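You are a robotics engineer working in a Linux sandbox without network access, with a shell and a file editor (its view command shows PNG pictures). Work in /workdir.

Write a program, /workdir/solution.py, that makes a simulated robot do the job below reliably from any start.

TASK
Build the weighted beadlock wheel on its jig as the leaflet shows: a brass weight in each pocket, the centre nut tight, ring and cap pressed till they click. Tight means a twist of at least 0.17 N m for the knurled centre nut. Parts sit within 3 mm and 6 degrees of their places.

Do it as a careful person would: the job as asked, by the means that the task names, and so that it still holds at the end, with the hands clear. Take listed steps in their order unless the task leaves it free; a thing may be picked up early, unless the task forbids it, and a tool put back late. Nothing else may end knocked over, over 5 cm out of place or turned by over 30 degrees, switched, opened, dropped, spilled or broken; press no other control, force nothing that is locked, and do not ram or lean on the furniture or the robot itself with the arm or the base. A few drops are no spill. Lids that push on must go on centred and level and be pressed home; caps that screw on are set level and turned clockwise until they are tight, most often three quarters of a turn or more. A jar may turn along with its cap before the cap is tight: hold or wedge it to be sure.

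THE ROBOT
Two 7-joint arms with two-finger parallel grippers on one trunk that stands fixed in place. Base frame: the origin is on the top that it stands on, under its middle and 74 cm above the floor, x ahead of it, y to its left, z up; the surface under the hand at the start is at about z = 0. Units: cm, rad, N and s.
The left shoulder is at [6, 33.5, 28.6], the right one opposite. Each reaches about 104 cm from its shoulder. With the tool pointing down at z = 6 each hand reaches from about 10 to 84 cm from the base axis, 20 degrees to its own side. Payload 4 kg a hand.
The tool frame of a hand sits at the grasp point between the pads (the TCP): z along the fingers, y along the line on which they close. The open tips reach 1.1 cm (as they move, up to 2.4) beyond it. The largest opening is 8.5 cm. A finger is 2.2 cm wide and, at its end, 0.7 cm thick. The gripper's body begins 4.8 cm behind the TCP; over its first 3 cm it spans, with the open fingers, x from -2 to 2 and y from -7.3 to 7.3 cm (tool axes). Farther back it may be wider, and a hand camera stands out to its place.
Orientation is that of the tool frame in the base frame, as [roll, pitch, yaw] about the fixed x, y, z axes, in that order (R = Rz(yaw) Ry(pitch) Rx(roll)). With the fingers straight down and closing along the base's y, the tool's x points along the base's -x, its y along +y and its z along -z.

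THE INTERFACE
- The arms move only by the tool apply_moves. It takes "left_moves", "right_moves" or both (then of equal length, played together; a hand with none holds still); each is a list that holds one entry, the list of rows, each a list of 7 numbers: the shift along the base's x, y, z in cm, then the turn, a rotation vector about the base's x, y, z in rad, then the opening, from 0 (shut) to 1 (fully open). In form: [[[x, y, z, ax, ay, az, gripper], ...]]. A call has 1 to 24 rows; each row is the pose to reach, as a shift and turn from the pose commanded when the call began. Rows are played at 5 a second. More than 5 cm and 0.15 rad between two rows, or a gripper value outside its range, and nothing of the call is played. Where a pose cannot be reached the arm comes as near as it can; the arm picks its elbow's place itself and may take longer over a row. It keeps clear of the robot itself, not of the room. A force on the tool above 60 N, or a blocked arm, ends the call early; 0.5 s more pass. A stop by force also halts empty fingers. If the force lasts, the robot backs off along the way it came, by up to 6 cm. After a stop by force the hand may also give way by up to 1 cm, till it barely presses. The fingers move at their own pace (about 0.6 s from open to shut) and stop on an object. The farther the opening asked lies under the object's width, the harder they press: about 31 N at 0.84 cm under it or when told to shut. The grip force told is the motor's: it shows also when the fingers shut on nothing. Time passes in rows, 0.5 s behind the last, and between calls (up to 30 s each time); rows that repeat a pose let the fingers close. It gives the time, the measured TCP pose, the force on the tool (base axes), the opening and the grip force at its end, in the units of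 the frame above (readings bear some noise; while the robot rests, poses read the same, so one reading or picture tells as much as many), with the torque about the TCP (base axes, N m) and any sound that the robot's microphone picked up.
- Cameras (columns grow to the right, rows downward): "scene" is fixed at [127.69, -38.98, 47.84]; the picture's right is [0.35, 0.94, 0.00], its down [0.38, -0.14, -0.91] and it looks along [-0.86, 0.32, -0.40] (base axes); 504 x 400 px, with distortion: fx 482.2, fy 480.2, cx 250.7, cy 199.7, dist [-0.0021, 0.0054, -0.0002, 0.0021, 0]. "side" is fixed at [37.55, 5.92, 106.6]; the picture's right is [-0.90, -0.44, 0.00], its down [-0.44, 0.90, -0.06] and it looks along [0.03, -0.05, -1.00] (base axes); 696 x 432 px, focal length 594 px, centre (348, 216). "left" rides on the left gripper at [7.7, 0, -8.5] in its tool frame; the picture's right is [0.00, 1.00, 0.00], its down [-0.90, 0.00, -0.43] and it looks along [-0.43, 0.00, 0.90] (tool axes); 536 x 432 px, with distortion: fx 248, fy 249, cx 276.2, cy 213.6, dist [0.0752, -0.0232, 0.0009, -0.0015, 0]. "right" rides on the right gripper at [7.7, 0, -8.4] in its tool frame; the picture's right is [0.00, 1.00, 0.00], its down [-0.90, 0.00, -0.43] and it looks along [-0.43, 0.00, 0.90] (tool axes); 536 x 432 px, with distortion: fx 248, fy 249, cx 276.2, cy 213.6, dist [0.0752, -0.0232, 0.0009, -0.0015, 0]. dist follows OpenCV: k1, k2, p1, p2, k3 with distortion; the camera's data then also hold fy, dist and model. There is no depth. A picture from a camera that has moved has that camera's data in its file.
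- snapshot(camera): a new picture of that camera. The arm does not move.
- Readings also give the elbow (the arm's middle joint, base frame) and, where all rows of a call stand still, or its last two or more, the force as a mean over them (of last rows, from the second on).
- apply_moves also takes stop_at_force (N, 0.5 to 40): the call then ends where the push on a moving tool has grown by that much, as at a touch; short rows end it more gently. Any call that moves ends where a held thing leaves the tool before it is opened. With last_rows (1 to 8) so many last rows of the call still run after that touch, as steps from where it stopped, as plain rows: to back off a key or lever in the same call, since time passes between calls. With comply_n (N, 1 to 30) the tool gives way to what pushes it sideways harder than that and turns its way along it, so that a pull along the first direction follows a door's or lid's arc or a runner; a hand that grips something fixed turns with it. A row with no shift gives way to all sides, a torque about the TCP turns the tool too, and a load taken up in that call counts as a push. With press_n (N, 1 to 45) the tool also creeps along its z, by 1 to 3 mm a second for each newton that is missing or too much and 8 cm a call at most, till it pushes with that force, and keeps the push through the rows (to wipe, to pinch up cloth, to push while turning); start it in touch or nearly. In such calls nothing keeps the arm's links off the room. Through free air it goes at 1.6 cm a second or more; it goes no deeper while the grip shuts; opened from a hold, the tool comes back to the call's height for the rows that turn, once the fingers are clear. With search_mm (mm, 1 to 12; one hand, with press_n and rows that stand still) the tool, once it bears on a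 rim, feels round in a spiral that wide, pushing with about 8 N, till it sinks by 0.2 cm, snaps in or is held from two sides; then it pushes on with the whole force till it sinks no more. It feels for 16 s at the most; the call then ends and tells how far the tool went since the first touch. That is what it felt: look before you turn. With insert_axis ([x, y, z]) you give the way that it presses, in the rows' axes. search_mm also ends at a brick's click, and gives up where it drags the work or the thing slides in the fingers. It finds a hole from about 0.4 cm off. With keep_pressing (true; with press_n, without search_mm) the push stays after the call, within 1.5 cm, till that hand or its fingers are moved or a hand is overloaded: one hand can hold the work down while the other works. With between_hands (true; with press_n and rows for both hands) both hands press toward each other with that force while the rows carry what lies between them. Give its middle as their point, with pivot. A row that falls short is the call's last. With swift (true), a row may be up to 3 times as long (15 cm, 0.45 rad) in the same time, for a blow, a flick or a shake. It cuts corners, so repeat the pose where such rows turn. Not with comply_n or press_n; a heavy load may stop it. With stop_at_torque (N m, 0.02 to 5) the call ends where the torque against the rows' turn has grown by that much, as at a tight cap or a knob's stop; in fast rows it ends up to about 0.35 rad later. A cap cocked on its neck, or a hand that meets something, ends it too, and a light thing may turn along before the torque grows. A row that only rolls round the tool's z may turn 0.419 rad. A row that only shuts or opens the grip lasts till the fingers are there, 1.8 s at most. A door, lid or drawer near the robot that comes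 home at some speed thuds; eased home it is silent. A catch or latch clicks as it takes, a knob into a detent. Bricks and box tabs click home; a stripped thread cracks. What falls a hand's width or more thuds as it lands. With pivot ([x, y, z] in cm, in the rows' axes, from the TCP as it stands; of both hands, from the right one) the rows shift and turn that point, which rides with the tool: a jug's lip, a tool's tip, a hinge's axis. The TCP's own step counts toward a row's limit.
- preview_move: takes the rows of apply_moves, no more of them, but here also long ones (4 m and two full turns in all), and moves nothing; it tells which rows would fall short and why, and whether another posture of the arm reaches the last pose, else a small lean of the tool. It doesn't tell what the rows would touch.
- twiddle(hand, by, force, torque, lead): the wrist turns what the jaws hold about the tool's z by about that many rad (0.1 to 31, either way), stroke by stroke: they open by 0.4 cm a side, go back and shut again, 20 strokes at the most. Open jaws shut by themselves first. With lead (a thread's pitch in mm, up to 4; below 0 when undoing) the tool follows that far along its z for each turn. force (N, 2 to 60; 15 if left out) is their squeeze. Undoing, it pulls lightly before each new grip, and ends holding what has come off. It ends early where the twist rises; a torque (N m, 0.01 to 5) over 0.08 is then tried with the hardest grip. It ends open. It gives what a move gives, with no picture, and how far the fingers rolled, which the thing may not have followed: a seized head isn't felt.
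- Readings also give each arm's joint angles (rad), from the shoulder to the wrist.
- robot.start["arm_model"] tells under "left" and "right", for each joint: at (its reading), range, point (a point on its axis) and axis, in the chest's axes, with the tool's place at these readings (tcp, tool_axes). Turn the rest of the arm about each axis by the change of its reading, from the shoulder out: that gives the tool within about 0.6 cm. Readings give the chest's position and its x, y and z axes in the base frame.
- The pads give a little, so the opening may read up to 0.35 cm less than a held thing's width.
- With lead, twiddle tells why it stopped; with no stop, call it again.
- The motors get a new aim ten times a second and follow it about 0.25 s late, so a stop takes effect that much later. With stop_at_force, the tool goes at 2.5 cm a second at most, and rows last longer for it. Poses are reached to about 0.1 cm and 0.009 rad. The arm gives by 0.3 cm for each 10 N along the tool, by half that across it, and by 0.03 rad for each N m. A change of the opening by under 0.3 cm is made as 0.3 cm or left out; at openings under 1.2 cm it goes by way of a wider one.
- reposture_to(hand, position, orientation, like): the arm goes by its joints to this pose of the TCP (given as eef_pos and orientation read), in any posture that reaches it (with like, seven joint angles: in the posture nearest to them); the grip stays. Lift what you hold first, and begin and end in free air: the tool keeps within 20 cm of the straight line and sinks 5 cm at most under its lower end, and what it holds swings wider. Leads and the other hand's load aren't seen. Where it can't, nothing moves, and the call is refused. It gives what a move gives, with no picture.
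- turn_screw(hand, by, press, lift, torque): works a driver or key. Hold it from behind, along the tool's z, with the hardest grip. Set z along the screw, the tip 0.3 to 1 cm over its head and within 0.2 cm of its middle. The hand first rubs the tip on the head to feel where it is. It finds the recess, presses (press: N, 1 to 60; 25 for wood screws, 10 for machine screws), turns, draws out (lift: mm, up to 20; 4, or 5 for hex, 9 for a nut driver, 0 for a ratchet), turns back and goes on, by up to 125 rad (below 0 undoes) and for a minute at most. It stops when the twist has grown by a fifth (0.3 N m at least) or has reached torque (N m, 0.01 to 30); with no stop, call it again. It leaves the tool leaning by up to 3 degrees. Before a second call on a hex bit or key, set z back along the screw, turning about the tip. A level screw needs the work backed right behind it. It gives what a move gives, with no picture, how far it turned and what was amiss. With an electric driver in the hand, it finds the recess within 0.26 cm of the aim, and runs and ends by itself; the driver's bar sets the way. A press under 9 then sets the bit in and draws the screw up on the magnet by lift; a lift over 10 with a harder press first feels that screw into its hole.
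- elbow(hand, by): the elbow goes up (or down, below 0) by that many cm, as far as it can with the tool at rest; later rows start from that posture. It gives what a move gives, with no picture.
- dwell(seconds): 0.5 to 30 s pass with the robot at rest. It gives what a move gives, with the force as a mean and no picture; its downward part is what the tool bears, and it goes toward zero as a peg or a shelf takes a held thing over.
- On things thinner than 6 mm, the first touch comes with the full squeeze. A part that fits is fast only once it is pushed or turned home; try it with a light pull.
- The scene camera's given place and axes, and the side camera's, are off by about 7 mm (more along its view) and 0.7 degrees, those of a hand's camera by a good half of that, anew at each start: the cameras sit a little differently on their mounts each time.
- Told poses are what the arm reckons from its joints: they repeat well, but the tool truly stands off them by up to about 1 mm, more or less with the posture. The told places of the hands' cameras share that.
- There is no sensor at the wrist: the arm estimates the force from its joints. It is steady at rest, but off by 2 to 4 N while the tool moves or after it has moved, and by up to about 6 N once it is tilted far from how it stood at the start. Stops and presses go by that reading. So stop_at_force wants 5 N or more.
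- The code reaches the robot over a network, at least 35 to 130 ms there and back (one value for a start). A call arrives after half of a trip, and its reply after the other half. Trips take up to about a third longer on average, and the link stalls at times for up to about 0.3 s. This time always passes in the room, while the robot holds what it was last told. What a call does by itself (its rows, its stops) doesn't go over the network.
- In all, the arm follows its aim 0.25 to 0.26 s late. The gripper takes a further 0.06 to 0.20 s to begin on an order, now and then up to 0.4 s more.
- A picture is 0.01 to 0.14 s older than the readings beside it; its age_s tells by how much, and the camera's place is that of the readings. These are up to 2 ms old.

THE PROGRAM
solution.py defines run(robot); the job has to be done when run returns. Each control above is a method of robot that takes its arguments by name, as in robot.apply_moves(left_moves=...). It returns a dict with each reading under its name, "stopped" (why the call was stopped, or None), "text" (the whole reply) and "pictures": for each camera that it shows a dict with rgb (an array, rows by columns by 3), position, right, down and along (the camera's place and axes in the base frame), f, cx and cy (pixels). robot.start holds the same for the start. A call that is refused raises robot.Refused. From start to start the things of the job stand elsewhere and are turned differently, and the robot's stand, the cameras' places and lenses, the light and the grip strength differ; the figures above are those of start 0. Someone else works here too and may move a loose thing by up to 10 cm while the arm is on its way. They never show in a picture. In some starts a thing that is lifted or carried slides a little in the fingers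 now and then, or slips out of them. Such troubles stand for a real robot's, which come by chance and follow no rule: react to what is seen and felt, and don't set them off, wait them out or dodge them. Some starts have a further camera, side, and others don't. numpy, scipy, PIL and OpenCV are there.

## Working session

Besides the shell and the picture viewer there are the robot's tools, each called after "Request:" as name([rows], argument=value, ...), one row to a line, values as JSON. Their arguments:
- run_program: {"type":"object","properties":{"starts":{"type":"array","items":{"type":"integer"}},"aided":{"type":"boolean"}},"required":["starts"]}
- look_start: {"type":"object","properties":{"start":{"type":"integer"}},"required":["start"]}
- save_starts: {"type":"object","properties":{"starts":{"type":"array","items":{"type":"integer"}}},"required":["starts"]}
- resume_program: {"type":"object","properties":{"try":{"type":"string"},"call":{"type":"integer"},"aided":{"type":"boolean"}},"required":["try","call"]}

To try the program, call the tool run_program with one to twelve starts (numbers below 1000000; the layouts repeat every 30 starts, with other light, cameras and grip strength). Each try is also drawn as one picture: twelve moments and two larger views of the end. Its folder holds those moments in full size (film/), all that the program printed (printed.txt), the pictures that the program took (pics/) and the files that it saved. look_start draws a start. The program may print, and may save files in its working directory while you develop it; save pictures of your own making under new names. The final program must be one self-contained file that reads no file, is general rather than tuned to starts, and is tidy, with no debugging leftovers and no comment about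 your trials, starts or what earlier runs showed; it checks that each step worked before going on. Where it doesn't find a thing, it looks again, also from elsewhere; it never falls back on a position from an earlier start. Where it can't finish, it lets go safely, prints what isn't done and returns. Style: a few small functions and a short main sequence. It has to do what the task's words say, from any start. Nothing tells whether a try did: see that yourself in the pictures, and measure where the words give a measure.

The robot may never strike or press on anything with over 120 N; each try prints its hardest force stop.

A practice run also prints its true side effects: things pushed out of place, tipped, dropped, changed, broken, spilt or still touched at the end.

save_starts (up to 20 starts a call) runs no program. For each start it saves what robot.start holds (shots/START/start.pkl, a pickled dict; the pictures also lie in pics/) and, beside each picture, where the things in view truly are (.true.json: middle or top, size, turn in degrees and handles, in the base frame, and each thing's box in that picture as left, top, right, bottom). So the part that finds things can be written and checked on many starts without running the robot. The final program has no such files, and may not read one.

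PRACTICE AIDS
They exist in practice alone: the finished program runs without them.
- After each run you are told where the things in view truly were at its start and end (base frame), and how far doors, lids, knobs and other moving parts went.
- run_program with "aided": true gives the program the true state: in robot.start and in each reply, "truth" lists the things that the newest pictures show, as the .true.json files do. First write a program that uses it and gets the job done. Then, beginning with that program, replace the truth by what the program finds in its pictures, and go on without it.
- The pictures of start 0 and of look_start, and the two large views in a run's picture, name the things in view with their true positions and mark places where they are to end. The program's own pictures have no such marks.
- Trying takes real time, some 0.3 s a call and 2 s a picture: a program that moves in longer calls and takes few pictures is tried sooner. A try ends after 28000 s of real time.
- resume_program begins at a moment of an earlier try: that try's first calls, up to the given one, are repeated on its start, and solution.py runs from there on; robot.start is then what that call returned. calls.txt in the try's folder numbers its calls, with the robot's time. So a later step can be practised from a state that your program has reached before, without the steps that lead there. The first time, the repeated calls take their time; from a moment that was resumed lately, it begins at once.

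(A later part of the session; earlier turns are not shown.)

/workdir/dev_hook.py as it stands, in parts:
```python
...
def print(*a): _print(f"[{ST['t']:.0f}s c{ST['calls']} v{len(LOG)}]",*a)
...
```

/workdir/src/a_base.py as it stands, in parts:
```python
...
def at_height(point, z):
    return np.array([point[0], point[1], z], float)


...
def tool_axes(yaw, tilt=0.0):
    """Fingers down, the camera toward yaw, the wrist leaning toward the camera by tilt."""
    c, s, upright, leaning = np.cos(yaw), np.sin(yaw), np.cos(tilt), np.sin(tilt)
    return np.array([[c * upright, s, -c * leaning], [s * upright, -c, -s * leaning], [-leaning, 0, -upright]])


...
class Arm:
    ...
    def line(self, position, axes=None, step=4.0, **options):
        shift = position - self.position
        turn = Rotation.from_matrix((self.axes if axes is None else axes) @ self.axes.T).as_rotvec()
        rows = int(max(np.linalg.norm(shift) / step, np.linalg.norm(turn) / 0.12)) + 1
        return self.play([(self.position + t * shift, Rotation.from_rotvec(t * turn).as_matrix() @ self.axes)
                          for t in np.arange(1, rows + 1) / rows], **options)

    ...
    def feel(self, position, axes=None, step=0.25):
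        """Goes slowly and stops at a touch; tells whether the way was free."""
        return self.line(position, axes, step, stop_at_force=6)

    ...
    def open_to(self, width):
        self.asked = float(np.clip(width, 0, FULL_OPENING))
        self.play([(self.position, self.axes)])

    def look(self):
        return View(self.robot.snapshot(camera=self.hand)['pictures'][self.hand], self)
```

```bash
cd /workdir && cat src/g_handle.py src/h_build.py; cat dev_hook.py; cat dev.py; cat mk_ex.py
```

```text
# ---------------------------------------------------------------- picking up and putting down

@dataclass
class Grasp:
    arm: Arm
    yaw: float
    tilt: float
    offset: float  # of the part from the pads' middle
    side: int      # on which side of the fingers a part lies that is gripped by its wall
    gap: float     # by which the fingers open wider than the part

    @property
    def axes(self):
        return tool_axes(self.yaw, self.tilt)

    def is_plain(self, bench, thing):
        """Whether the thing can go to the jig in this grip."""
        return thing.upright and not self.tilt and not self.offset and bench.serves_jig(self.arm)

    def upright_tilt(self, thing):
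        """The tilt at which the hand would hold the thing upright."""
        return self.tilt - np.arctan2(thing.axis @ heading(self.yaw), thing.axis[2])

    def position(self, thing):
        """Where the TCP goes so that the pads cover the thing and their lower corners stay clear."""
        part, x = thing.part, self.offset + 0.7 * np.clip(self.tilt / 0.5, -1, 1)

        def corner(tilt):
            return 1.1 * abs(np.sin(tilt)) - x * np.sin(tilt)
        point = thing.position + thing.axis * max(part.tip, part.floor + corner(self.upright_tilt(thing)))
        if abs(thing.axis[2]) < 0.5:
            point[2] = max(point[2] - 0.4, 0.1 + corner(self.tilt))
        return point - self.axes @ [x, self.side * part.wall, tip_reach(part.width)]

    def hover(self, thing):
        return backed_off(self.position(thing), self.axes, 4)

    def room(self, thing, obstacles):
        """The least gap with the fingers open, shut and on their way in."""
        place, width, least = self.position(thing), thing.part.width, 3
        for position, opening in (place, width + self.gap), (place, width), (self.hover(thing), width + self.gap):
            if least > 0:
                least = min(least, room(self.arm, position, self.axes, opening, obstacles))
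        return least


def grasps(bench, thing):
    """All grasps of a thing with their costs: plain ones are cheapest, since the part then goes straight in."""
    direction = np.arctan2(thing.axis[1], thing.axis[0])
    for arm in bench.arms:
        if thing.upright:
            poses = [(arm.outward(thing.position) + turn, tilt, 0.4 * abs(turn) + 10 * abs(tilt) + 4 * bool(tilt))
                     for turn in np.arange(-23, 24) * 0.13 for tilt in (0, -0.2, 0.2, -0.35, 0.35, -0.5, 0.5, 0.62)]
        else:
            lean = np.arccos(thing.axis[2])
            poses = [(yaw, tilt, 10 * (not stands_up(thing.name, tilt - sign * lean)) + abs(tilt))
                     for yaw, sign in ((direction, 1), (direction + np.pi, -1))
                     for tilt in (0, -0.25, 0.25, -0.5, 0.62, -0.75, -0.95)]
        offsets = (0, -0.55, 0.55) if thing.name == 'weight' and thing.upright else (0,)
        base = bench.bother(arm, thing) + 4 * (not bench.serves_jig(arm))
        for (yaw, tilt, cost), offset, side in product(poses, offsets, (1, -1) if thing.part.wall else (1,)):
            if not (offset and tilt):
                yield base + cost + 7 * abs(offset), arm, yaw, tilt, offset, side


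def clear_grasps(bench, thing, dearest=np.inf, without=()):
    """The grasps that leave room, the best first; one that leaves little counts as dearer."""
    obstacles = {arm: bench.obstacles(arm, but=[thing, *without]) for arm in bench.arms}
    queue = [(cost + 2 * (1.1 - gap), i, gap, False, option) for i, (cost, *option) in enumerate(grasps(bench, thing))
             for gap in (1.1, 0.6)]
    heapify(queue)
    while queue and queue[0][0] < dearest:
        cost, i, gap, checked, option = heappop(queue)
        grasp = Grasp(*option, gap)
        if checked:
            yield grasp
        elif (free := grasp.room(thing, obstacles[grasp.arm])) > 0.05:
            heappush(queue, (cost + 2 * max(1 - free, 0) + 20 * max(0.35 - free, 0), i, gap, True, option))


def plan_grasp(bench, thing):
    return next((grasp for grasp in islice(clear_grasps(bench, thing), 40)
                 if bench.way(grasp.arm, grasp.hover(thing), grasp.yaw, grasp.tilt)), None)


def pick(bench, thing, grasp):
    arm, axes, part = grasp.arm, grasp.axes, thing.part
    arm.asked = part.width + grasp.gap
    bench.travel(arm, grasp.hover(thing), grasp.yaw, grasp.tilt)
    view = arm.look()
    seen = refine(sweep(thing, [view], np.eye(3)[:2], (0.25, 0.25)), [view], np.eye(3)[:2])
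    if seen.quality < 0.6 * thing.quality:
        raise Failed(f'the {thing.name} has moved')
    place = grasp.position(seen)
    arm.line(backed_off(place, axes, 2), axes)
    if not arm.feel(place, axes, 0.4) and np.linalg.norm(arm.position - place) > 0.2:
        arm.back_off(5)
        raise Failed(f'the fingers met something beside the {thing.name}')
    arm.settle(place, axes)
    arm.open_to(0)
    if abs(arm.opening - part.width + 0.05) > 0.3:
        arm.let_go()
        arm.back_off(5)
        raise Failed(f'the fingers missed the {thing.name}')
    arm.take_in(seen)
    arm.load.position[1] = grasp.side * part.wall
    arm.sighted = sighting(arm)
    bench.loose.remove(thing)
    arm.back_off(6.5)


def sighting(arm):
    """How far across the fingers the load seems to be from its place, and how well it fits there."""
    shifts = np.arange(-30, 31) * 0.03
    scores = ndimage.gaussian_filter1d(match(arm.held, [arm.look()], shifts[:, None] * arm.axes[:, 0]), 1)
    return shifts[scores.argmax()], scores.max()


def check_load(arm):
    """Makes sure that the load still sits in the fingers as it did when they took it."""
    (shift, quality), (first_shift, first_quality) = sighting(arm), arm.sighted
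    if abs(shift - first_shift) > 0.25 or quality < 0.5 * first_quality:
        raise Failed(f'the {arm.load.name} has slid in the fingers')


def upright_tilt(arm):
    return np.arctan2(-arm.load.axis[0], -arm.load.axis[2])


def leans(name):
    """How far the hand may lean to set a part down; a weight rights itself from a small tilt."""
    return (-0.75, 0.62) if name == 'weight' else (-0.98, 0.66)


def stands_up(name, tilt):
    return abs(np.clip(tilt, *leans(name)) - tilt) < (0.24 if name == 'weight' else 0.02)


def free_spots(bench, radius):
    """Places on the bare mat that an arm which serves the jig reaches from above, the nearest first."""
    spots = GRID[::8, ::8][clearing(bench.survey.mat & bench.survey.table)[::8, ::8] > radius + 2.5]
    spots = spots[apart(spots, bench.jig) > radius + 9]
    for thing in bench.loose:
        spots = spots[apart(spots, thing.middle) > radius + max(thing.part.radius, thing.part.height / 2) + 3]
    reach = [apart(spots, arm.shoulder) for arm in bench.arms if bench.serves_jig(arm)]
    spots = spots[np.any([(r > 28 + radius) & (r < 66) for r in reach], 0) & (spots[:, 0] > 15)]
    return spots[np.argsort(apart(spots, bench.active.position) + apart(spots, bench.jig))]


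def plan_put_down(bench, arm):
    """A free place and a pose of the hand that stands the load there, upright if the hand can lean so far."""
    load, obstacles = arm.load, bench.obstacles(arm)
    stands = stands_up(load.name, upright_tilt(arm))
    tilt = np.clip(upright_tilt(arm), *leans(load.name)) if stands else arm.tilt
    for spot, turn in product(free_spots(bench, load.part.radius), sorted(np.arange(-2.4, 2.5, 0.4), key=abs)):
        yaw = arm.outward(spot) + turn
        axes = tool_axes(yaw, tilt)
        thing = Thing(load.name, spot, axes @ load.axis)
        thing.position = spot - UP * balls_of(thing)[:, 2].min()
        place = thing.position - axes @ load.position
        if room(arm, place, axes, arm.opening + 1, obstacles) > 1.5:
            thing = Thing(load.name, spot) if stands else thing
            if any(clear_grasps(bench, thing, 3.5 if stands else 9)) and bench.way(arm, place + 5 * UP, yaw, tilt):
                return thing, place, yaw, tilt
    raise Failed(f'there is no free place for the {load.name}')


def put_down(bench, arm):
    thing, place, yaw, tilt = plan_put_down(bench, arm)
    bench.travel(arm, place + 5 * UP, yaw, tilt)
    arm.line(place + 1.2 * UP, tool_axes(yaw, tilt))
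    arm.feel(place - 0.6 * UP, tool_axes(yaw, tilt), 0.15)
    arm.let_go()
    arm.back_off(6)
    bench.loose.append(thing)


def fetch(bench, name):
    """Takes a part upright in a plain grip; one that allows no such grip is first moved to a free place."""
    for _ in range(6):
        thing = bench.find(name)
        grasp = None if name == 'disc' and bench.weights_on(thing) else plan_grasp(bench, thing)
        if grasp is None:
            make_room(bench, thing)
            continue
        pick(bench, thing, grasp)
        if grasp.is_plain(bench, thing):
            return grasp.arm
        put_down(bench, grasp.arm)
    raise Failed(f'the {name} could not be brought into a good grip')


def make_room(bench, thing):
    """Moves a loose thing away that keeps the fingers from another."""
    near = [other for other in bench.loose if other is not thing and apart(other.position, thing.position) < 16]
    near.sort(key=lambda other: apart(other.position, thing.position) - other.part.radius)
    if not (any(clear_grasps(bench, thing, without=near)) and any(move_aside(bench, other) for other in near)):
        raise Failed(f'the {thing.name} cannot be gripped where it is')


def move_aside(bench, guess):
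    """Tells whether the place is clear now."""
    thing = bench.inspect(guess) if guess in bench.loose else None
    grasp = thing and plan_grasp(bench, thing)
    if grasp:
        pick(bench, thing, grasp)
        put_down(bench, grasp.arm)
    return bool(grasp or not thing)


# ---------------------------------------------------------------- building

def bring_over(bench, arm, target, yaws):
    """Carries the load upright to stand over a point; gives the tool's axes there."""
    obstacles = bench.obstacles(arm)

    def pose(yaw):
        axes = tool_axes(yaw, upright_tilt(arm))
        return target - axes @ arm.load.position, axes
    yaw = max(yaws, key=lambda yaw: min(room(arm, *pose(yaw), arm.opening + 1, obstacles), 0.3))
    bench.travel(arm, pose(yaw)[0], yaw, upright_tilt(arm))
    check_load(arm)
    arm.settle(*pose(yaw))
    return pose(yaw)[1]


def lower(arm, target, axes, slack=0.15):
    """Lowers the load to a point, feeling round for the way where it is held up; tells whether it got there."""
    place, searches = target - axes @ arm.load.position, 0
    while searches < 3:
        before = arm.position[2]
        arm.feel(place - 0.1 * UP, axes)
        if arm.position[2] < place[2] + slack:
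            return True
        if arm.position[2] > before - 0.15:
            arm.press(10, search_mm=3)
            place, searches = at_height(arm.position, place[2]), searches + 1
    return arm.position[2] < place[2] + slack


def release(bench, arm, gap=0.9):
    bench.built.append(arm.held)
    arm.let_go(gap)
    arm.line(at_height(arm.position, max(15, arm.position[2] + 2)), step=2)


def round_yaws(arm):
    return arm.outward(arm.jig) + np.array([0, 0.8, -0.8, 1.6, -1.6])


def set_on(bench, arm):
    """Threads the load over the shaft and down to its seat."""
    part = arm.load.part
    axes = bring_over(bench, arm, at_height(arm.jig, max(SHAFT_TOP, part.seat) + 0.8), round_yaws(arm))
    if not lower(arm, at_height(arm.jig, part.seat), axes):
        raise Failed(f'the {arm.load.name} did not go down to its seat')


def fit_plain(bench, arm):
    set_on(bench, arm)
    release(bench, arm)


def fit_hub(bench, arm):
    """Turns the hub on the socket under a light push till its hex foot drops in."""
    seat = at_height(arm.jig, arm.load.part.seat)
    axes = bring_over(bench, arm, seat + 2.5 * UP, round_yaws(arm))
    for attempt in range(6):
        aim = seat + 0.08 * heading(attempt * 1.26) * bool(attempt)
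        arm.settle(aim + 1.1 * UP - axes @ arm.load.position, axes)
        arm.feel(aim + 0.3 * UP - axes @ arm.load.position, axes, 0.1)
        if arm.held.position[2] > seat[2] + 0.5:
            turns = [Rotation.from_rotvec(UP * a).as_matrix() @ axes for a in np.linspace(0.05, 1.2, 24) * (-1) ** attempt]
            arm.play([(at_height(aim - turned @ arm.load.position, arm.position[2]), turned) for turned in turns],
                     press_n=6, stop_at_torque=0.1)
            axes = tool_axes(arm.yaw, upright_tilt(arm))
        if arm.held.position[2] < seat[2] + 0.6 and lower(arm, seat, axes):
            return release(bench, arm)
    raise Failed('the hub did not go into its socket')


def pocket(arm, angle, z):
    return at_height(arm.jig, z) + 1.55 * heading(angle)


def look_down(bench, arm, z=13):
    """A view from straight over the jig."""
    obstacles = bench.obstacles(arm)
    for yaw in sorted(arm.outward(arm.jig) + np.arange(-2.4, 2.5, 0.2), key=lambda yaw: abs(wrap(yaw - arm.yaw))):
        place = at_height(arm.jig, z) - 7.7 * heading(yaw)
        if room(arm, place, tool_axes(yaw), arm.opening, obstacles) > 1.5:
            bench.travel(arm, place, yaw)
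            return arm.look()
    raise Failed('the jig cannot be seen from above')


def read_pockets(bench, arm):
    """Finds how the inner rim is turned and which of its pockets hold a weight."""
    view = look_down(bench, arm)
    edge, _ = circle(0.55, 0, 0.1)
    angles = bench.phase + np.linspace(-np.pi / 6, np.pi / 6, 121)[:, None] + np.arange(6) * np.pi / 3
    strengths = []
    for z in (5.8, 6.6):
        centres = pocket(arm, angles, z)[:, :, None]
        pixels = view.project(centres + edge)
        normals = pixels - view.project(centres)
        strength = contrast(view, pixels, normals / np.linalg.norm(normals, axis=-1, keepdims=True))
        strengths.append((strength / (strength + 3 * EDGE)).mean(-1))
    angles = angles[ndimage.gaussian_filter1d(np.max(strengths, 0).mean(1), 2).argmax()]
    brass = view.sample(view.colours['brass'], view.project(pocket(arm, angles, 6.6)[:, None] + 0.8 * edge)).mean(1)
    bench.phase = angles[0]
    bench.built = [thing for thing in bench.built if thing.name != 'weight']
    bench.built += [Thing('weight', pocket(arm, angle, 4.4)) for angle in angles[brass > 0.3]]
    bench.empty = angles[brass <= 0.3]


def fit_inner_rim(bench, arm):
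    fit_plain(bench, arm)
    read_pockets(bench, arm)


def fit_weight(bench, arm):
    """Sets a weight part way into an empty pocket, the fingers to either side of the shaft's way, and lets it drop."""
    angle, before = bench.empty[0], len(bench.empty)
    axes = bring_over(bench, arm, pocket(arm, angle, 7.6), [angle, angle + np.pi])
    if not lower(arm, pocket(arm, angle, 5.35), axes):
        raise Failed('a weight did not go into its pocket')
    release(bench, arm, 0.6)
    read_pockets(bench, arm)
    if len(bench.empty) >= before:
        raise Failed('a weight did not stay in its pocket')


def fit_ring(bench, arm):
    """Lays the ring on and presses it home with the fingertips."""
    fit_plain(bench, arm)
    arm.open_to(4.5)
    for turn, force in ((0, 22), (1.5, 28), (-0.8, 35)):
        axes = tool_axes(arm.outward(arm.jig) + turn)
        arm.line(at_height(arm.jig, 12.4), axes)
        arm.feel(at_height(arm.jig, 10.9), axes, 0.15)
        snapped = arm.told('snap')
        arm.press(force, rows=10)
        snapped |= arm.told('snap')
        arm.line(at_height(arm.jig, 14), axes)
        if snapped:
            return
    raise Failed('the ring did not click')


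def fit_nut(bench, arm):
    set_on(bench, arm)
    lowest = arm.position[2] - 0.75
    bench.built.append(arm.held)
    arm.load, tight = None, 0
    for _ in range(9):
        arm.reading = arm.robot.twiddle(hand=arm.hand, by=12.5, lead=1.25, force=15, torque=0.25 + 0.04 * tight)
        tight += arm.told('rose to the torque')
        arm.asked = 3.6
        arm.line(at_height(arm.jig, max(arm.position[2], lowest)), tool_axes(arm.yaw))
        if tight == 2:
            break
    arm.line(at_height(arm.jig, 15), step=2)
    if not tight:
        raise Failed('the nut did not come tight')


def fit_cap(bench, arm):
    axes = bring_over(bench, arm, at_height(arm.jig, 11.3), round_yaws(arm))
    arm.feel(at_height(arm.jig, 9.9) - axes @ arm.load.position, axes, 0.15)
    for options in {}, {'search_mm': 3}:
        if not arm.told('snap'):
            arm.press(16, **options)
    if not arm.told('snap'):
        raise Failed('the cap did not click')
    release(bench, arm)


FITTING = {'hub': fit_hub, 'inner rim': fit_inner_rim, 'weight': fit_weight,
           'ring': fit_ring, 'nut': fit_nut, 'cap': fit_cap}


def clear_jig(bench):
    while weights := bench.weights_on(bench.built[0], margin=0.3):
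        if not move_aside(bench, weights[0]):
            make_room(bench, bench.loose[-1])


def build(bench, name):
    FITTING.get(name, fit_plain)(bench, fetch(bench, name))


def recover(bench):
    """Draws the hands back after a step that failed, and puts down what they hold."""
    for arm in bench.arms:
        if arm.load:
            arm.line(arm.position + UP * max(SHAFT_TOP + 1 - arm.held.position[2], 0), step=1)
            put_down(bench, arm)


def persist(bench, step, *arguments):
    for tries_left in range(5, -1, -1):
        try:
            return step(bench, *arguments)
        except Failed as trouble:
            if not tries_left:
                raise
            print(f'Trying again: {trouble}.')
            recover(bench)


def run(robot):
    bench = Bench(robot)
    try:
        persist(bench, Bench.prepare)
        persist(bench, clear_jig)
        for name in ORDER:
            persist(bench, build, name)
        print('The wheel is built.')
    except (Failed, robot.Refused) as trouble:
        missing = [name for name in dict.fromkeys(ORDER) if bench.wanted(name)]
        print(f'Stopped, as {trouble}. Not done: {", ".join(missing)}.')
    for arm in bench.arms:
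        bench.park(arm)

import sys,pickle,traceback,time
NM={'hex hub':'hub','brass disc':'disc','inner rim':'inner rim','trail tyre':'tyre','retaining plate':'plate','spoked outer rim':'outer rim','brass weight':'weight','beadlock ring':'ring','knurled centre nut':'nut','hub cap':'cap','leaflet':'leaflet','weight block':'block','ring rest':'rest'}
LOG=[]; TAG=['']; ST=dict(t=0,calls=0,truth=None,bench=None)
_print=print
def print(*a): _print(f"[{ST['t']:.0f}s c{ST['calls']} v{len(LOG)}]",*a)
def _look(self):
    r=self.robot.snapshot(camera=self.hand); p=dict(r['pictures'][self.hand]); v=View(p,self); ST['truth']=r.get('truth')
    LOG.append(dict(tag=TAG[0],hand=self.hand,jpg=cv2.imencode('.png',p['rgb'])[1],pic={k:x for k,x in p.items() if k!='rgb'},pose=v.hand,truth=r.get('truth'),time=ST['t'],load=self.load and (self.load.name,self.load.position.copy(),self.load.axis.copy())))
    return v
Arm.look=_look
STD=('time_s','stops so far','left_','right_','chest','left joints allow','right joints allow')
class Timed:
    def __init__(s,r): s._r=r; s.start=r.start; s.Refused=r.Refused; s.t0=time.time()
    def __getattr__(s,n):
        f=getattr(s._r,n)
        def g(**k):
            ST['calls']+=1; r=f(**k); ST['t']=r.get('time_s',ST['t'])
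            if n!='snapshot':
                h=k.get('hand') or ('left' if 'left_moves' in k else 'right')
                ex=[l.replace('the force on the tool changed by as much as was asked','F').replace('stopped in ','').replace(' (right hand)','').replace(' (left hand)','').replace('tool went since the first touch','went').split('; the commanded pose')[0][:230] for l in r['text'].split('\n') if l and not l.startswith(STD)]
                if ex or 'press_n' in k: print('    ~',n if n!='apply_moves' else '',h[0],{a:b for a,b in k.items() if not a.endswith('moves') and a not in('hand','stop_at_force')} or '',r[h+'_eef_pos'],'F',r[h+'_wrist_force'],ex,r[h+'_joint angles'] if 'reach' in r['text'] else '')
                q=r[h+'_joint angles']
                if q[1]<0.05 or abs(q[2])>1.3: print('    ~ POSTURE',h,q,r[h+'_eef_pos'])
            return r
        return g
def terr(t):
    if not ST['truth'] or t is None: return ''
    c=[x for x in ST['truth'] if NM[x['name']]==t.name]
    if not c: return 'notruth'
    x=min(c,key=lambda x:np.linalg.norm(x['centre']-t.middle)); return f"err{t.middle-x['centre']}"+(f" T{x['tilt']}" if x['tilt'] else '')
def sh(t): return 'None' if t is None else f"{t.name}{t.position}"+('' if t.axis[2]>.999 else f" ax{t.axis}")+f" q{t.quality:.2f}"
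def hook(owner,name,before=None,after=None,tag=None):
    f=owner[name] if isinstance(owner,dict) else getattr(owner,name)
    def g(*a,**k):
        old=TAG[0]
        if tag: TAG[0]=tag(*a)
        if before: print(before(*a))
        try: r=f(*a,**k)
        finally: TAG[0]=old
        if after: print(after(r,*a))
        return r
    if isinstance(owner,dict): owner[name]=g
    else: setattr(owner,name,g)
G=globals()
hook(Bench,'overview',tag=lambda *a:'survey' if not LOG else f'survey{len(LOG)}')
hook(Bench,'take_stock',after=lambda r,b,v:'stock '+' '.join(f"{t.name}{t.position[:2].round()}{t.quality:.2f}" for t in b.loose))
hook(Bench,'calibrate',tag=lambda *a:'cal',after=lambda r,b,a:f"cal {a.hand} {a.mount*[1,1,1,57,57,57]} {a.jig}")
hook(Bench,'inspect',tag=lambda b,g:f'close {g.name} {len(LOG)} {g.position[0]:.2f} {g.position[1]:.2f} {g.position[2]:.2f}',after=lambda r,b,g:f"  inspect {g.name}{g.position[:2]} -> {sh(r)} {terr(r)}")
hook(G,'pick',tag=lambda b,t,g:f'hover {t.name}',after=lambda r,b,t,g:f"  picked {g.arm.hand} rel{wrap(g.yaw-g.arm.outward(t.position)):.1f} tilt{g.tilt} off{g.offset} gap{g.gap} o{g.arm.opening} load {sh(g.arm.load)}")
hook(G,'sighting',tag=lambda a:f'inhand {a.load.name}',after=lambda r,a:f"  sight {r[0]:.2f} q{r[1]:.2f} {terr(a.held)} o{a.opening}")
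hook(G,'put_down',after=lambda r,b,a:f"  put down {sh(b.loose[-1])}")
hook(G,'lower',after=lambda r,a,t,*k:f"  lower {r} {a.held.position-t}")
hook(G,'read_pockets',tag=lambda *a:'pockets',after=lambda r,b,a:f"  pockets phase {np.degrees(b.phase):.1f} empty {len(b.empty)} true "+str([x['yaw']%60 for x in ST['truth'] or [] if x['name']=='inner rim']))
_init=Bench.__init__
def _i(s,r): _init(s,r); ST['bench']=s
Bench.__init__=_i
_run=run
def run(robot):
    sys.stdout=open('log.txt','w',buffering=1); np.set_printoptions(precision=2,suppress=True,linewidth=200)
    r=Timed(robot)
    try: _run(r)
    except Exception: print(traceback.format_exc())
    b=ST['bench']; pickle.dump(dict(views=LOG,checks=CHECKS,mount={a.hand:a.mount for a in b.arms},jig={a.hand:a.jig for a in b.arms}),open('views.pkl','wb'))
    if b.survey: S=b.survey; np.savez_compressed('map.npz',mat=S.mat,tall=S.tall,table=S.table,wood=S.wood)
    print('wall',round(time.time()-r.t0),'cpu',round(time.process_time()))
CHECKS={}
def _chk(b,n):
    L=lambda T:[(t.name,t.position.tolist(),t.axis.tolist(),float(t.quality)) for t in T]
    CHECKS[ST['calls']]=dict(loose=L(b.loose),built=L(b.built),phase=float(b.phase),empty=list(map(float,b.empty)),active=b.arms.index(b.active))
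    return f'== {n}'
hook(G,'build',before=_chk)
import pickle,glob,sys,time,types,numpy as np,cv2
from tr import truth
np.set_printoptions(precision=2,suppress=True,linewidth=200)
for f in sorted(glob.glob('src/*.py')): exec(compile(open(f).read(),f,'exec'))
NM={'hex hub':'hub','brass disc':'disc','inner rim':'inner rim','trail tyre':'tyre','retaining plate':'plate','spoked outer rim':'outer rim','brass weight':'weight','beadlock ring':'ring','knurled centre nut':'nut','hub cap':'cap','leaflet':'leaflet','weight block':'block','ring rest':'rest'}
def put(arm,pos,axes,opening):
    h=arm.hand; arm.reading={h+'_eef_pos':list(pos),h+'_orientation':list(Rotation.from_matrix(axes).as_euler('xyz')),h+'_opening':opening,h+'_joint angles':[0]*7,'text':''}
    arm.reading[h+'_joint angles'][6]=-arm.side*wrap(arm.yaw-arm.outward(pos-31*axes[:,2]))
def fake_bench():
    return Bench(types.SimpleNamespace(start={'left_opening':4,'right_opening':4}))
class Run:
    def __init__(s,d):
        s.D=pickle.load(open(d+'/views.pkl','rb')); s.B=fake_bench(); s.A={a.hand:a for a in s.B.arms}; s.L=s.D['views']
        for h,a in s.A.items(): a.mount=s.D['mount'][h]; a.jig=s.D['jig'][h]
        s.T=[(NM[t['name']],np.array(t['centre']),t) for t in truth(int(d.split('start')[-1])%30)]
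    def view(s,i):
        e=s.L[i]; a=s.A[e['hand']]; put(a,*e['pose']); v=View(dict(e['pic'],rgb=cv2.imdecode(e['jpg'],1)),a); v.truth=e['truth']; v.tag=e['tag']; v.index=i; return v
    def views(s,tag): return [s.view(i) for i,e in enumerate(s.L) if e['tag']==tag]
    def tags(s): return list(dict.fromkeys(e['tag'] for e in s.L))
def draw(view,things,zoom=4,half=45,centre=None,raw=False):
    c=view.project(things[0].middle if centre is None else centre); M=np.array([[zoom,0,zoom*(half-c[0])],[0,zoom,zoom*(half-c[1])]],float)
    im=cv2.warpAffine(np.clip(255*(view.rgb/255)**0.75,0,255).astype(np.uint8),M,(int(2*half*zoom),)*2,flags=cv2.INTER_CUBIC)[:,:,::-1].copy()
    for t in ([] if raw else things):
        for u in view.project(t.position+outline(t,view)[0]):
            p=((u-c+half)*zoom).round().astype(int)
            if (p>=0).all() and (p<im.shape[0]-1).all(): im[p[1]:p[1]+2,p[0]:p[0]+2]=(255,0,255)
    return im
def sheet(ims,n,f='pics/a.png'):
    ims=list(ims)+[ims[0]*0]*(-len(ims)%n); cv2.imwrite(f,np.vstack([np.hstack(ims[i:i+n]) for i in range(0,len(ims),n)]))
"""mk_ex.py RUN file: solution.py = src + hook + state of that run + experiment(bench) from file"""
import sys,glob,pickle,base64,os
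run,f=sys.argv[1:3]; D=pickle.load(open(run+'/views.pkl','rb'))
S=dict(mount={h:list(map(float,m)) for h,m in D['mount'].items()},jig={h:list(map(float,m)) for h,m in D['jig'].items()})
s=''.join(open(x).read() for x in sorted(glob.glob('src/*.py')))+open('dev_hook.py').read()
s+=f"\nSTATE={S!r}\nMAPB={base64.b64encode(open(run+'/map.npz','rb').read())!r}\nCHECK={D.get('checks',{}).get(int(sys.argv[3])) if len(sys.argv)>3 else None!r}\n"+'''
def _run(robot):
    import io,base64
    b=Bench(robot); b.survey=Survey.__new__(Survey); M=dict(np.load(io.BytesIO(base64.b64decode(MAPB)))); Survey.wood=property(lambda s,f=Survey.wood.fget:f(s) if hasattr(s,'layers') else M['wood']); b.survey.__dict__.update({k:M[k] for k in('mat','tall','table')})
    for a in b.arms: a.mount=np.array(STATE['mount'][a.hand]); a.jig=np.array(STATE['jig'][a.hand])
    b.jig=b.arms[0].jig; b.built=[Thing('jig',b.jig)]; b.scenery=np.vstack([robot_balls(),scenery_balls(b.survey,b.jig)])
    if CHECK:
        mk=lambda L:[Thing(n,np.array(p),np.array(a),q) for n,p,a,q in L]
        b.loose,b.built,b.phase,b.empty=mk(CHECK['loose']),mk(CHECK['built']),CHECK['phase'],np.array(CHECK['empty']); b.active=b.arms[CHECK['active']]
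    experiment(b)
'''+open(f).read()
open('solution.py','w').write(s)
```

```bash
cd /workdir; grep -n "" runs/022_start13/log.txt | sed -n '/== inner/,$p' | cut -c1-200 | head -90
```

```text
19:[226s c127 v44] == inner rim
20:[244s c133 v46]   inspect inner rim[ 13.75 -10.75] -> outer rim[ 13.64 -10.58   0.  ] q0.43 err[-0.06  0.12  0.04]
21:[265s c140 v48]   inspect inner rim[14.5 17.5] -> inner rim[14.46 17.6   0.  ] q0.44 err[ 0.06 -0.    0.  ]
22:[273s c147 v50]   sight -0.06 q0.51 err[ 0.01 -0.18  0.  ] o4.72
23:[275s c148 v50]   picked right rel0.0 tilt0 off0 gap1.1 o4.72 load inner rim[-0.03  0.    2.93] ax[-0.  0. -1.] q0.00
24:[279s c150 v51]   sight -0.03 q0.52 err[-0.1  -0.07 -0.04] o4.72
25:[288s c155 v51]     ~  r  [30.51, -10.03, 6.94] F [-1.4, -0.1, 0.9] ['stopped in row 4 (right hand): F'] 
26:[288s c155 v51]   lower True [-0.03 -0.03  0.01]
27:[292s c159 v52]   pockets phase -18.0 empty 6 true [42.0]
28:[292s c159 v52] == weight
29:[300s c163 v54]   inspect weight[ 41.6  -16.17] -> weight[ 41.62 -16.19   0.  ] q0.40 err[0.02 0.01 0.  ]
30:[309s c172 v56]   sight 0.03 q0.36 err[-0.12 -0.05 -0.  ] o1.08
31:[310s c173 v56]   picked right rel0.0 tilt0 off0 gap1.1 o1.08 load weight[-0.05  0.    3.79] ax[-0. -0. -1.] q0.00
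32:[313s c175 v57]   sight 0.03 q0.37 err[-0.14  0.1  -0.04] o1.08
33:[318s c179 v57]     ~  r  [32.1, -10.53, 9.56] F [0.1, 1.3, -1.7] ['stopped in row 9 (right hand): F'] 
34:[319s c180 v57]     ~  r  [32.14, -10.5, 9.56] F [1.2, 2.2, -0.3] ['stopped in row 3 (right hand): F'] 
35:[324s c181 v57]     ~  r {'press_n': 10, 'search_mm': 3} [32.06, -10.41, 8.23] F [-0.8, 0.4, 0.3] ['the right tool went since the first touch: [-0.11, 0.1, -1.31]', 'stopped in row 8 (right hand): 
36:[326s c182 v57]   lower True [-0.01  0.12 -0.12]
37:[330s c186 v58]   pockets phase -41.5 empty 6 true [54.0]
38:[330s c186 v58] Trying again: a weight did not stay in its pocket.
39:[330s c186 v58] == weight
40:[336s c190 v60]   inspect weight[ 23.75 -12.75] -> weight[ 23.66 -12.67   0.  ] q0.47 err[0.06 0.03 0.  ]
41:[345s c199 v62]   sight -0.03 q0.32 err[ 0.02 -0.02  0.  ] o1.08
42:[347s c200 v62]   picked right rel0.1 tilt0 off0 gap1.1 o1.08 load weight[-0.04  0.    3.88] ax[-0.  0. -1.] q0.00
43:[351s c202 v63]   sight -0.03 q0.44 err[-0.1   0.04 -0.04] T1 o1.08
44:[354s c205 v63]     ~  r  [32.13, -10.76, 12.53] F [0.1, 0.6, 5.2] ['stops so far: 1, the hardest at 68 N', 'stopped in row 1 (right hand): the force on the tool passed its limit at 68 N (the readi
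45:[355s c206 v63]     ~  r  [32.19, -10.79, 12.53] F [0.5, 0.0, 1.3] ['stops so far: 1, the hardest at 68 N', 'stopped in row 3 (right hand): F'] 
46:[372s c207 v63]     ~  r {'press_n': 10, 'search_mm': 3} [31.91, -10.63, 12.46] F [0.2, -0.4, 9.1] ['the right tool went since the first touch: [-0.26, 0.08, -0.05]', 'stops so far: 1, the hardest 
47:[373s c208 v63]     ~  r  [31.93, -10.7, 12.39] F [-0.8, 2.0, -2.0] ['stops so far: 1, the hardest at 68 N', 'stopped in row 3 (right hand): F'] 
48:[392s c209 v63]     ~  r {'press_n': 10, 'search_mm': 3} [31.91, -10.9, 10.39] F [0.9, 2.4, 5.7] ['the right tool went since the first touch: [0.04, -0.15, -0.1]', 'stops so far: 1, the hardest at 
49:[393s c210 v63]     ~  r  [31.93, -10.99, 10.38] F [0.0, 0.3, 2.7] ['stops so far: 1, the hardest at 68 N', 'stopped in row 3 (right hand): F'] 
50:[410s c211 v63]     ~  r {'press_n': 10, 'search_mm': 3} [31.82, -10.89, 10.36] F [2.2, -1.1, 6.7] ['the right tool went since the first touch: [-0.09, 0.12, -0.03]', 'stops so far: 1, the hardest 
51:[410s c211 v63]   lower False [0.13 0.2  1.13]
52:[410s c211 v63] Trying again: a weight did not go into its pocket.
53:[411s c212 v63]     ~  r  [31.64, -10.98, 14.58] F [0.2, 2.1, -1.5] ['stops so far: 1, the hardest at 68 N'] 
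54:[415s c213 v63]     ~  r  [40.07, -11.86, 8.84] F [0.6, 1.7, -0.4] ['stops so far: 1, the hardest at 68 N'] 
55:[415s c214 v63]     ~  r  [40.08, -12.02, 4.99] F [-0.1, 0.7, 0.2] ['stops so far: 1, the hardest at 68 N'] 
56:[418s c215 v63]     ~  r  [40.0, -12.02, 3.84] F [-0.1, 0.4, 0.7] ['stops so far: 1, the hardest at 68 N', 'stopped in row 12 (right hand): F'] 
57:[420s c216 v63]     ~  r  [40.01, -12.02, 3.83] F [0.2, 0.6, 0.1] ['stops so far: 1, the hardest at 68 N'] 
58:[421s c217 v63]     ~  r  [40.06, -11.97, 9.87] F [1.0, 2.1, 0.2] ['stops so far: 1, the hardest at 68 N'] 
59:[421s c217 v63]   put down weight[ 40. -12.   0.] q0.00
60:[421s c217 v63] == weight
61:[424s c218 v63]     ~  r  [39.14, -11.4, 8.94] F [-0.3, 1.9, -1.6] ['stops so far: 1, the hardest at 68 N'] 
62:[428s c220 v64]     ~  r  [40.25, -12.97, 9.01] F [1.0, 0.7, -0.9] ['stops so far: 1, the hardest at 68 N'] 
63:[428s c221 v65]   inspect weight[ 40. -12.] -> weight[ 39.95 -12.06   0.  ] q0.28 err[ 0.05 -0.06  0.  ]
64:[431s c222 v65]     ~  r  [39.89, -12.07, 7.8] F [0.9, 0.7, 0.7] ['stops so far: 1, the hardest at 68 N'] 
65:[432s c224 v66]     ~  r  [39.76, -12.22, 5.82] F [1.0, 1.9, -0.1] ['stops so far: 1, the hardest at 68 N'] 
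66:[434s c225 v66]     ~  r  [39.88, -12.12, 3.81] F [-0.2, 0.9, -1.3] ['stops so far: 1, the hardest at 68 N'] 
67:[435s c226 v66]     ~  r  [39.82, -12.12, 3.8] F [0.6, 0.4, -1.4] ['stops so far: 1, the hardest at 68 N'] 
68:[436s c227 v66]     ~  r  [39.83, -12.12, 3.83] F [0.9, 0.8, -0.7] ['stops so far: 1, the hardest at 68 N'] 
69:[436s c228 v67]   sight 0.09 q0.32 err[-0.2  -0.14 -0.  ] T1 o1.08
70:[437s c229 v67]     ~  r  [39.78, -12.14, 10.36] F [-1.0, 0.2, -1.4] ['stops so far: 1, the hardest at 68 N'] 
71:[437s c229 v67]   picked right rel0.0 tilt0 off0 gap1.1 o1.08 load weight[-0.02  0.    3.83] ax[-0.  0. -1.] q0.00
72:[441s c230 v67]     ~  r  [31.72, -11.07, 11.42] F [0.3, 0.6, 0.1] ['stops so far: 1, the hardest at 68 N'] 
73:[441s c231 v68]   sight -0.03 q0.35 err[-0.11  0.14 -0.01] T1 o1.08
74:[442s c232 v68]     ~  r  [31.74, -11.06, 11.39] F [-0.5, 0.2, -0.3] ['stops so far: 1, the hardest at 68 N'] 
75:[442s c233 v68]     ~  r  [31.75, -11.05, 11.4] F [-0.5, 0.2, -0.4] ['stops so far: 1, the hardest at 68 N'] 
76:[443s c234 v68]     ~  r  [31.6, -11.0, 11.49] F [1.2, 1.9, 0.1] ['stops so far: 1, the hardest at 68 N'] 
77:[446s c235 v68]     ~  r  [31.74, -11.11, 9.62] F [-0.1, 0.6, 0.1] ['stops so far: 1, the hardest at 68 N', 'stopped in row 10 (right hand): F'] 
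78:[447s c236 v68]     ~  r  [31.73, -11.1, 9.62] F [-0.3, 0.3, -0.4] ['stops so far: 1, the hardest at 68 N', 'stopped in row 3 (right hand): F'] 
79:[464s c237 v68]     ~  r {'press_n': 10, 'search_mm': 3} [31.94, -11.07, 9.38] F [0.0, -0.7, 10.2] ['the right tool went since the first touch: [0.13, 0.02, -0.22]', 'stops so far: 1, the hardest a
80:[465s c238 v68]     ~  r  [32.06, -11.12, 9.33] F [-1.0, -1.3, 13.5] ['stops so far: 1, the hardest at 68 N'] 
81:[465s c238 v68]   lower True [ 0.36 -0.02  0.15]
82:[467s c239 v68]     ~  r  [32.07, -11.14, 9.4] F [0.0, 0.4, -0.6] ['stops so far: 1, the hardest at 68 N'] 
83:[468s c240 v68]     ~  r  [31.84, -11.07, 14.28] F [0.5, 1.7, -0.3] ['stops so far: 1, the hardest at 68 N'] 
84:[470s c241 v68]     ~  r  [24.38, -5.48, 12.93] F [-0.3, 1.3, 0.1] ['stops so far: 1, the hardest at 68 N'] 
85:[470s c242 v69]   pockets phase -66.0 empty 4 true [54.0]
86:[470s c242 v69] == weight
87:[471s c243 v69]     ~  r  [21.48, -5.84, 9.11] F [-0.9, 1.8, 0.0] ['stops so far: 1, the hardest at 68 N'] 
88:[476s c245 v70]     ~  r  [23.19, -6.8, 8.96] F [-0.9, 1.7, -0.7] ['stops so far: 1, the hardest at 68 N'] 
89:[476s c246 v71]   inspect weight[22.5 -6. ] -> weight[22.56 -6.08  0.  ] q0.49 err[0.06 0.02 0.  ]
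90:[479s c247 v71]     ~  r  [22.5, -6.03, 7.79] F [1.1, 1.6, -0.5] ['stops so far: 1, the hardest at 68 N'] 
91:[480s c249 v72]     ~  r  [22.49, -6.11, 5.86] F [-0.1, 0.7, 1.1] ['stops so far: 1, the hardest at 68 N'] 
92:[482s c250 v72]     ~  r  [22.56, -6.16, 3.8] F [0.4, 1.8, -0.9] ['stops so far: 1, the hardest at 68 N'] 
93:[483s c251 v72]     ~  r  [22.61, -6.0, 3.8] F [0.0, 0.2, 0.6] ['stops so far: 1, the hardest at 68 N'] 
94:[484s c252 v72]     ~  r  [22.47, -6.13, 3.79] F [1.2, 0.4, -0.1] ['stops so far: 1, the hardest at 68 N'] 
95:[484s c253 v72]     ~  r  [22.62, -6.16, 3.79] F [0.1, 1.9, -0.8] ['stops so far: 1, the hardest at 68 N'] 
96:[485s c254 v72]     ~  r  [22.61, -6.02, 3.84] F [0.3, 1.7, 0.1] ['stops so far: 1, the hardest at 68 N'] 
97:[485s c255 v73]   sight 0.00 q0.34 err[-0.02 -0.02  0.  ] T1 o1.08
98:[487s c256 v73]     ~  r  [22.47, -6.1, 10.34] F [-0.5, 0.6, -0.5] ['stops so far: 1, the hardest at 68 N'] 
99:[487s c256 v73]   picked right rel0.0 tilt0 off0 gap1.1 o1.08 load weight[-0.11  0.    3.84] ax[ 0.    0.01 -1.  ] q0.00
100:[489s c257 v73]     ~  r  [31.54, -8.65, 11.42] F [0.4, 0.2, 0.8] ['stops so far: 1, the hardest at 68 N'] 
101:[489s c258 v74]   sight -0.12 q0.30 err[-0.   -0.03 -0.02] T1 o1.08
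102:[490s c259 v74]     ~  r  [31.55, -8.66, 11.48] F [0.8, 0.1, 0.3] ['stops so far: 1, the hardest at 68 N'] 
103:[491s c260 v74]     ~  r  [31.43, -8.73, 11.46] F [0.7, 2.9, -1.0] ['stops so far: 1, the hardest at 68 N'] 
104:[492s c261 v74]     ~  r  [31.46, -8.64, 11.4] F [1.9, 1.2, 0.2] ['stops so far: 1, the hardest at 68 N'] 
105:[494s c262 v74]     ~  r  [31.49, -8.72, 9.11] F [-0.1, 0.8, -0.4] ['stops so far: 1, the hardest at 68 N'] 
106:[494s c262 v74]   lower True [-0.   -0.01 -0.08]
107:[495s c263 v74]     ~  r  [31.49, -8.72, 9.1] F [0.0, 0.9, -0.3] ['stops so far: 1, the hardest at 68 N'] 
108:[496s c264 v74]     ~  r  [31.47, -8.77, 15.01] F [-0.4, 1.4, -1.3] ['stops so far: 1, the hardest at 68 N'] 
```

```bash
cd /workdir && sed -n 35p runs/022_start13/log.txt; grep -h "search_mm" runs/022_start*/log.txt | cut -c1-330 | sed 's/the right tool//; s/the left tool//' | grep -v "68 N" | head -30; sed -n 178,187p runs/022_start13/calls.txt | cut -c1-200
```

```text
[324s c181 v57]     ~  r {'press_n': 10, 'search_mm': 3} [32.06, -10.41, 8.23] F [-0.8, 0.4, 0.3] ['the right tool went since the first touch: [-0.11, 0.1, -1.31]', 'stopped in row 8 (right hand): it sank and bears again, or is held from two sides'] 
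[468s c279 v61]     ~  r {'press_n': 10, 'search_mm': 3} [30.48, -0.19, 5.91] F [-1.1, 1.3, 3.2] [' went since the first touch: [-0.01, -0.08, -0.07]', 'stopped in row 8 (right hand): it sank and bears again, or is held from two sides'] 
[625s c398 v89]     ~  r {'press_n': 10, 'search_mm': 3} [29.78, 1.34, 8.99] F [-1.8, -1.5, 4.1] [' went since the first touch: [0.11, -0.14, -0.56]', 'stopped in row 8 (right hand): it sank and bears again, or is held from two sides'] 
[773s c493 v112]     ~  l {'press_n': 10, 'search_mm': 3} [31.51, -1.43, 9.04] F [-0.8, 0.6, 6.7] [' went since the first touch: [0.05, -0.12, -0.51]'] 
[324s c181 v57]     ~  r {'press_n': 10, 'search_mm': 3} [32.06, -10.41, 8.23] F [-0.8, 0.4, 0.3] [' went since the first touch: [-0.11, 0.1, -1.31]', 'stopped in row 8 (right hand): it sank and bears again, or is held from two sides'] 
[206s c101 v37]     ~  r {'press_n': 10, 'search_mm': 3} [30.52, -10.04, 5.91] F [-0.8, -0.6, 1.0] [' went since the first touch: [0.01, -0.09, -0.25]', 'stopped in row 8 (right hand): it sank and bears again, or is held from two sides'] 
[359s c196 v59]     ~  l {'press_n': 10, 'search_mm': 3} [31.42, -8.78, 9.0] F [-3.0, -0.3, 0.2] [' went since the first touch: [-0.09, -0.2, -0.5]', 'stopped in row 8 (left hand): it sank and bears again, or is held from two sides'] 
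[412s c226 v65]     ~  r {'press_n': 10, 'search_mm': 3} [29.65, -8.67, 9.04] F [-0.6, -0.6, 1.5] [' went since the first touch: [-0.11, -0.17, -0.59]', 'stopped in row 8 (right hand): it sank and bears again, or is held from two sides'] 
[464s c251 v71]     ~  r {'press_n': 10, 'search_mm': 3} [28.99, -10.04, 9.02] F [2.2, 1.9, 6.1] [' went since the first touch: [0.08, -0.09, -0.46]'] 
[502s c277 v77]     ~  r {'press_n': 10, 'search_mm': 3} [29.52, -11.58, 9.01] F [0.5, -1.9, -0.4] [' went since the first touch: [-0.17, -0.2, -0.59]', 'stopped in row 8 (right hand): it sank and bears again, or is held from two sides'] 
[812s c459 v117]     ~  l {'press_n': 10, 'search_mm': 3} [30.59, -10.23, 12.45] F [0.9, 1.0, 7.0] [' went since the first touch: [0.01, -0.18, -0.11]'] 
[232s c121 v41]     ~  l {'press_n': 10, 'search_mm': 3} [30.13, -9.48, 6.65] F [0.4, -1.8, 0.2] [' went since the first touch: [-0.26, 0.41, 0.14]', 'stopped in row 8 (left hand): it sank and bears again, or is held from two sides'] 
[251s c124 v41]     ~  l {'press_n': 10, 'search_mm': 3} [30.3, -10.02, 5.87] F [1.6, 10.7, 8.4] [' went since the first touch: [0.09, -0.29, -0.21]'] 
[382s c197 v57]     ~  r {'press_n': 10, 'search_mm': 3} [32.32, -10.39, 9.53] F [-0.9, 3.1, 5.2] [' went since the first touch: [0.29, 0.04, -0.15]'] 
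[386s c199 v57]     ~  r {'press_n': 10, 'search_mm': 3} [32.34, -10.55, 8.23] F [-0.4, 0.6, 0.5] [' went since the first touch: [0.04, 0.0, -0.56]', 'stopped in row 8 (right hand): it sank and bears again, or is held from two sides'] 
[422s c224 v63]     ~  r {'press_n': 10, 'search_mm': 3} [31.6, -8.82, 8.95] F [-1.6, 1.1, -0.8] [' went since the first touch: [0.09, -0.03, -0.59]', 'stopped in row 8 (right hand): it sank and bears again, or is held from two sides'] 
[776s c443 v113]     ~  l {'press_n': 10, 'search_mm': 3} [30.53, -9.85, 12.56] F [1.4, -2.0, 7.5] [' went since the first touch: [-0.08, 0.17, 0.01]'] 
[794s c445 v113]     ~  l {'press_n': 10, 'search_mm': 3} [30.76, -10.09, 12.12] F [-2.0, -0.1, 8.0] [' went since the first touch: [0.2, -0.12, -0.17]'] 
[359s c197 v60]     ~  l {'press_n': 10, 'search_mm': 3} [30.47, 0.13, 5.55] F [-0.7, -0.6, 1.2] [' went since the first touch: [0.01, 0.17, 0.01]', 'stopped in row 8 (left hand): it sank and bears again, or is held from two sides'] 
[428s c245 v71]     ~  l {'press_n': 10, 'search_mm': 3} [31.79, -0.48, 8.21] F [-1.9, 0.1, 1.7] [' went since the first touch: [-0.17, 0.02, -0.58]', 'stopped in row 8 (left hand): it sank and bears again, or is held from two sides'] 
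[544s c318 v89]     ~  r {'press_n': 10, 'search_mm': 3} [29.11, 0.73, 9.53] F [1.4, -3.4, 6.7] [' went since the first touch: [0.0, 0.25, -0.04]'] 
[562s c320 v89]     ~  r {'press_n': 10, 'search_mm': 3} [29.13, 1.02, 9.54] F [0.4, -1.7, 6.9] [' went since the first touch: [0.02, 0.16, -0.02]'] 
[580s c322 v89]     ~  r {'press_n': 10, 'search_mm': 3} [29.19, 1.3, 9.47] F [0.4, -1.0, 10.9] [' went since the first touch: [0.02, 0.21, -0.07]'] 
[627s c350 v94]     ~  r {'press_n': 10, 'search_mm': 3} [29.24, 0.87, 9.02] F [0.4, -1.9, -0.2] [' went since the first touch: [0.18, 0.39, -0.6]', 'stopped in row 8 (right hand): it sank and bears again, or is held from two sides'] 
178 315.3 s apply_moves
179 317.9 s apply_moves
180 319.0 s apply_moves
181 324.5 s apply_moves
182 325.9 s apply_moves
183 327.3 s apply_moves
184 328.5 s apply_moves
185 329.9 s apply_moves
186 330.0 s snapshot
187 331.3 s apply_moves
```

```bash
cd /workdir && cat > ex_cock.py <<'E'
def experiment(b):
    a=b.arms[1]; a.asked=0
    def st(tag):
        TAG[0]=tag; a.look()
        print(tag,a.position,a.reading['right_wrist_force'],a.opening,[(t['name'],t['centre'],t['yaw'],t['tilt']) for t in ST['truth'] if np.hypot(*(np.array(t['centre'])-a.jig)[:2])<3 ])
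    st('after search')
    a.feel(at_height(a.position,9.04),tool_axes(a.yaw)); st('after feel')
    a.open_to(1.68); st('opened')
    for z in (9.6,10.2,11,12,13,15):
        a.line(at_height(a.position,z),step=2); st(f'z{z}')
E
python3 mk_ex.py runs/022_start13 ex_cock.py
```

```text
(no output)
```

Request:
resume_program(try="runs/022_start13", call=181, aided=true)

```text
start 13: the program ran to its end; ended at 333 s after 17 calls; force stops 0; side effects: none; picture: runs/024_start13/film.png
truly, at the start (base frame, cm): hex hub middle [37.5, -17.7, 3.9], turned 145.0 degrees; brass disc middle [30.2, -20.4, 0.4], turned -5.0 degrees; inner rim middle [14.4, 17.6, 0.9], turned -100.0 degrees; trail tyre middle [55.2, 19.6, 1.9], turned -113.0 degrees; retaining plate middle [35.0, 22.7, 0.6], turned -1.0 degrees; spoked outer rim middle [13.7, -10.7, 0.6], turned 1.0 degrees; brass weight middle [38.5, -4.2, 1.1], turned -11.0 degrees; brass weight middle [22.5, -6.1, 1.1], turned -121.0 degrees; brass weight middle [23.6, -12.7, 1.1], turned 74.0 degrees; brass weight middle [41.6, -16.2, 1.1], turned -164.0 degrees; brass weight middle [42.7, 4.9, 1.1], turned -131.0 degrees; brass weight middle [52.5, 3.2, 1.1], turned 28.0 degrees; beadlock ring middle [43.4, -35.0, 2.5], turned -64.0 degrees; knurled centre nut middle [19.8, -32.8, 0.8], turned 74.0 degrees; hub cap middle [21.6, -48.0, 0.6], turned 100.0 degrees; ring rest middle [41.5, -31.2, 1.1], turned -64.0 degrees
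truly, at the end (base frame, cm): hex hub middle [30.5, -10.0, 6.1], turned -150.0 degrees; brass disc middle [30.5, -10.0, 3.7], turned 9.0 degrees; inner rim middle [30.5, -10.0, 4.9], turned -137.0 degrees; trail tyre middle [55.2, 19.6, 1.9], turned -113.0 degrees; retaining plate middle [35.0, 22.7, 0.6], turned -1.0 degrees; spoked outer rim middle [13.7, -10.7, 0.6], turned 1.0 degrees; brass weight middle [38.5, -4.2, 1.1], turned -11.0 degrees; brass weight middle [22.5, -6.1, 1.1], turned -121.0 degrees; brass weight middle [23.6, -12.7, 1.1], turned 74.0 degrees; brass weight middle [32.0, -10.5, 5.5], turned 151.0 degrees; brass weight middle [42.7, 4.9, 1.1], turned -131.0 degrees; brass weight middle [52.5, 3.2, 1.1], turned 28.0 degrees; beadlock ring middle [43.4, -35.0, 2.5], turned -64.0 degrees; knurled centre nut middle [19.8, -32.8, 0.8], turned 74.0 degrees; hub cap middle [21.6, -48.0, 0.6], turned 100.0 degrees; weight block middle [29.2, 6.0, 0.6], turned -90.0 degrees
```

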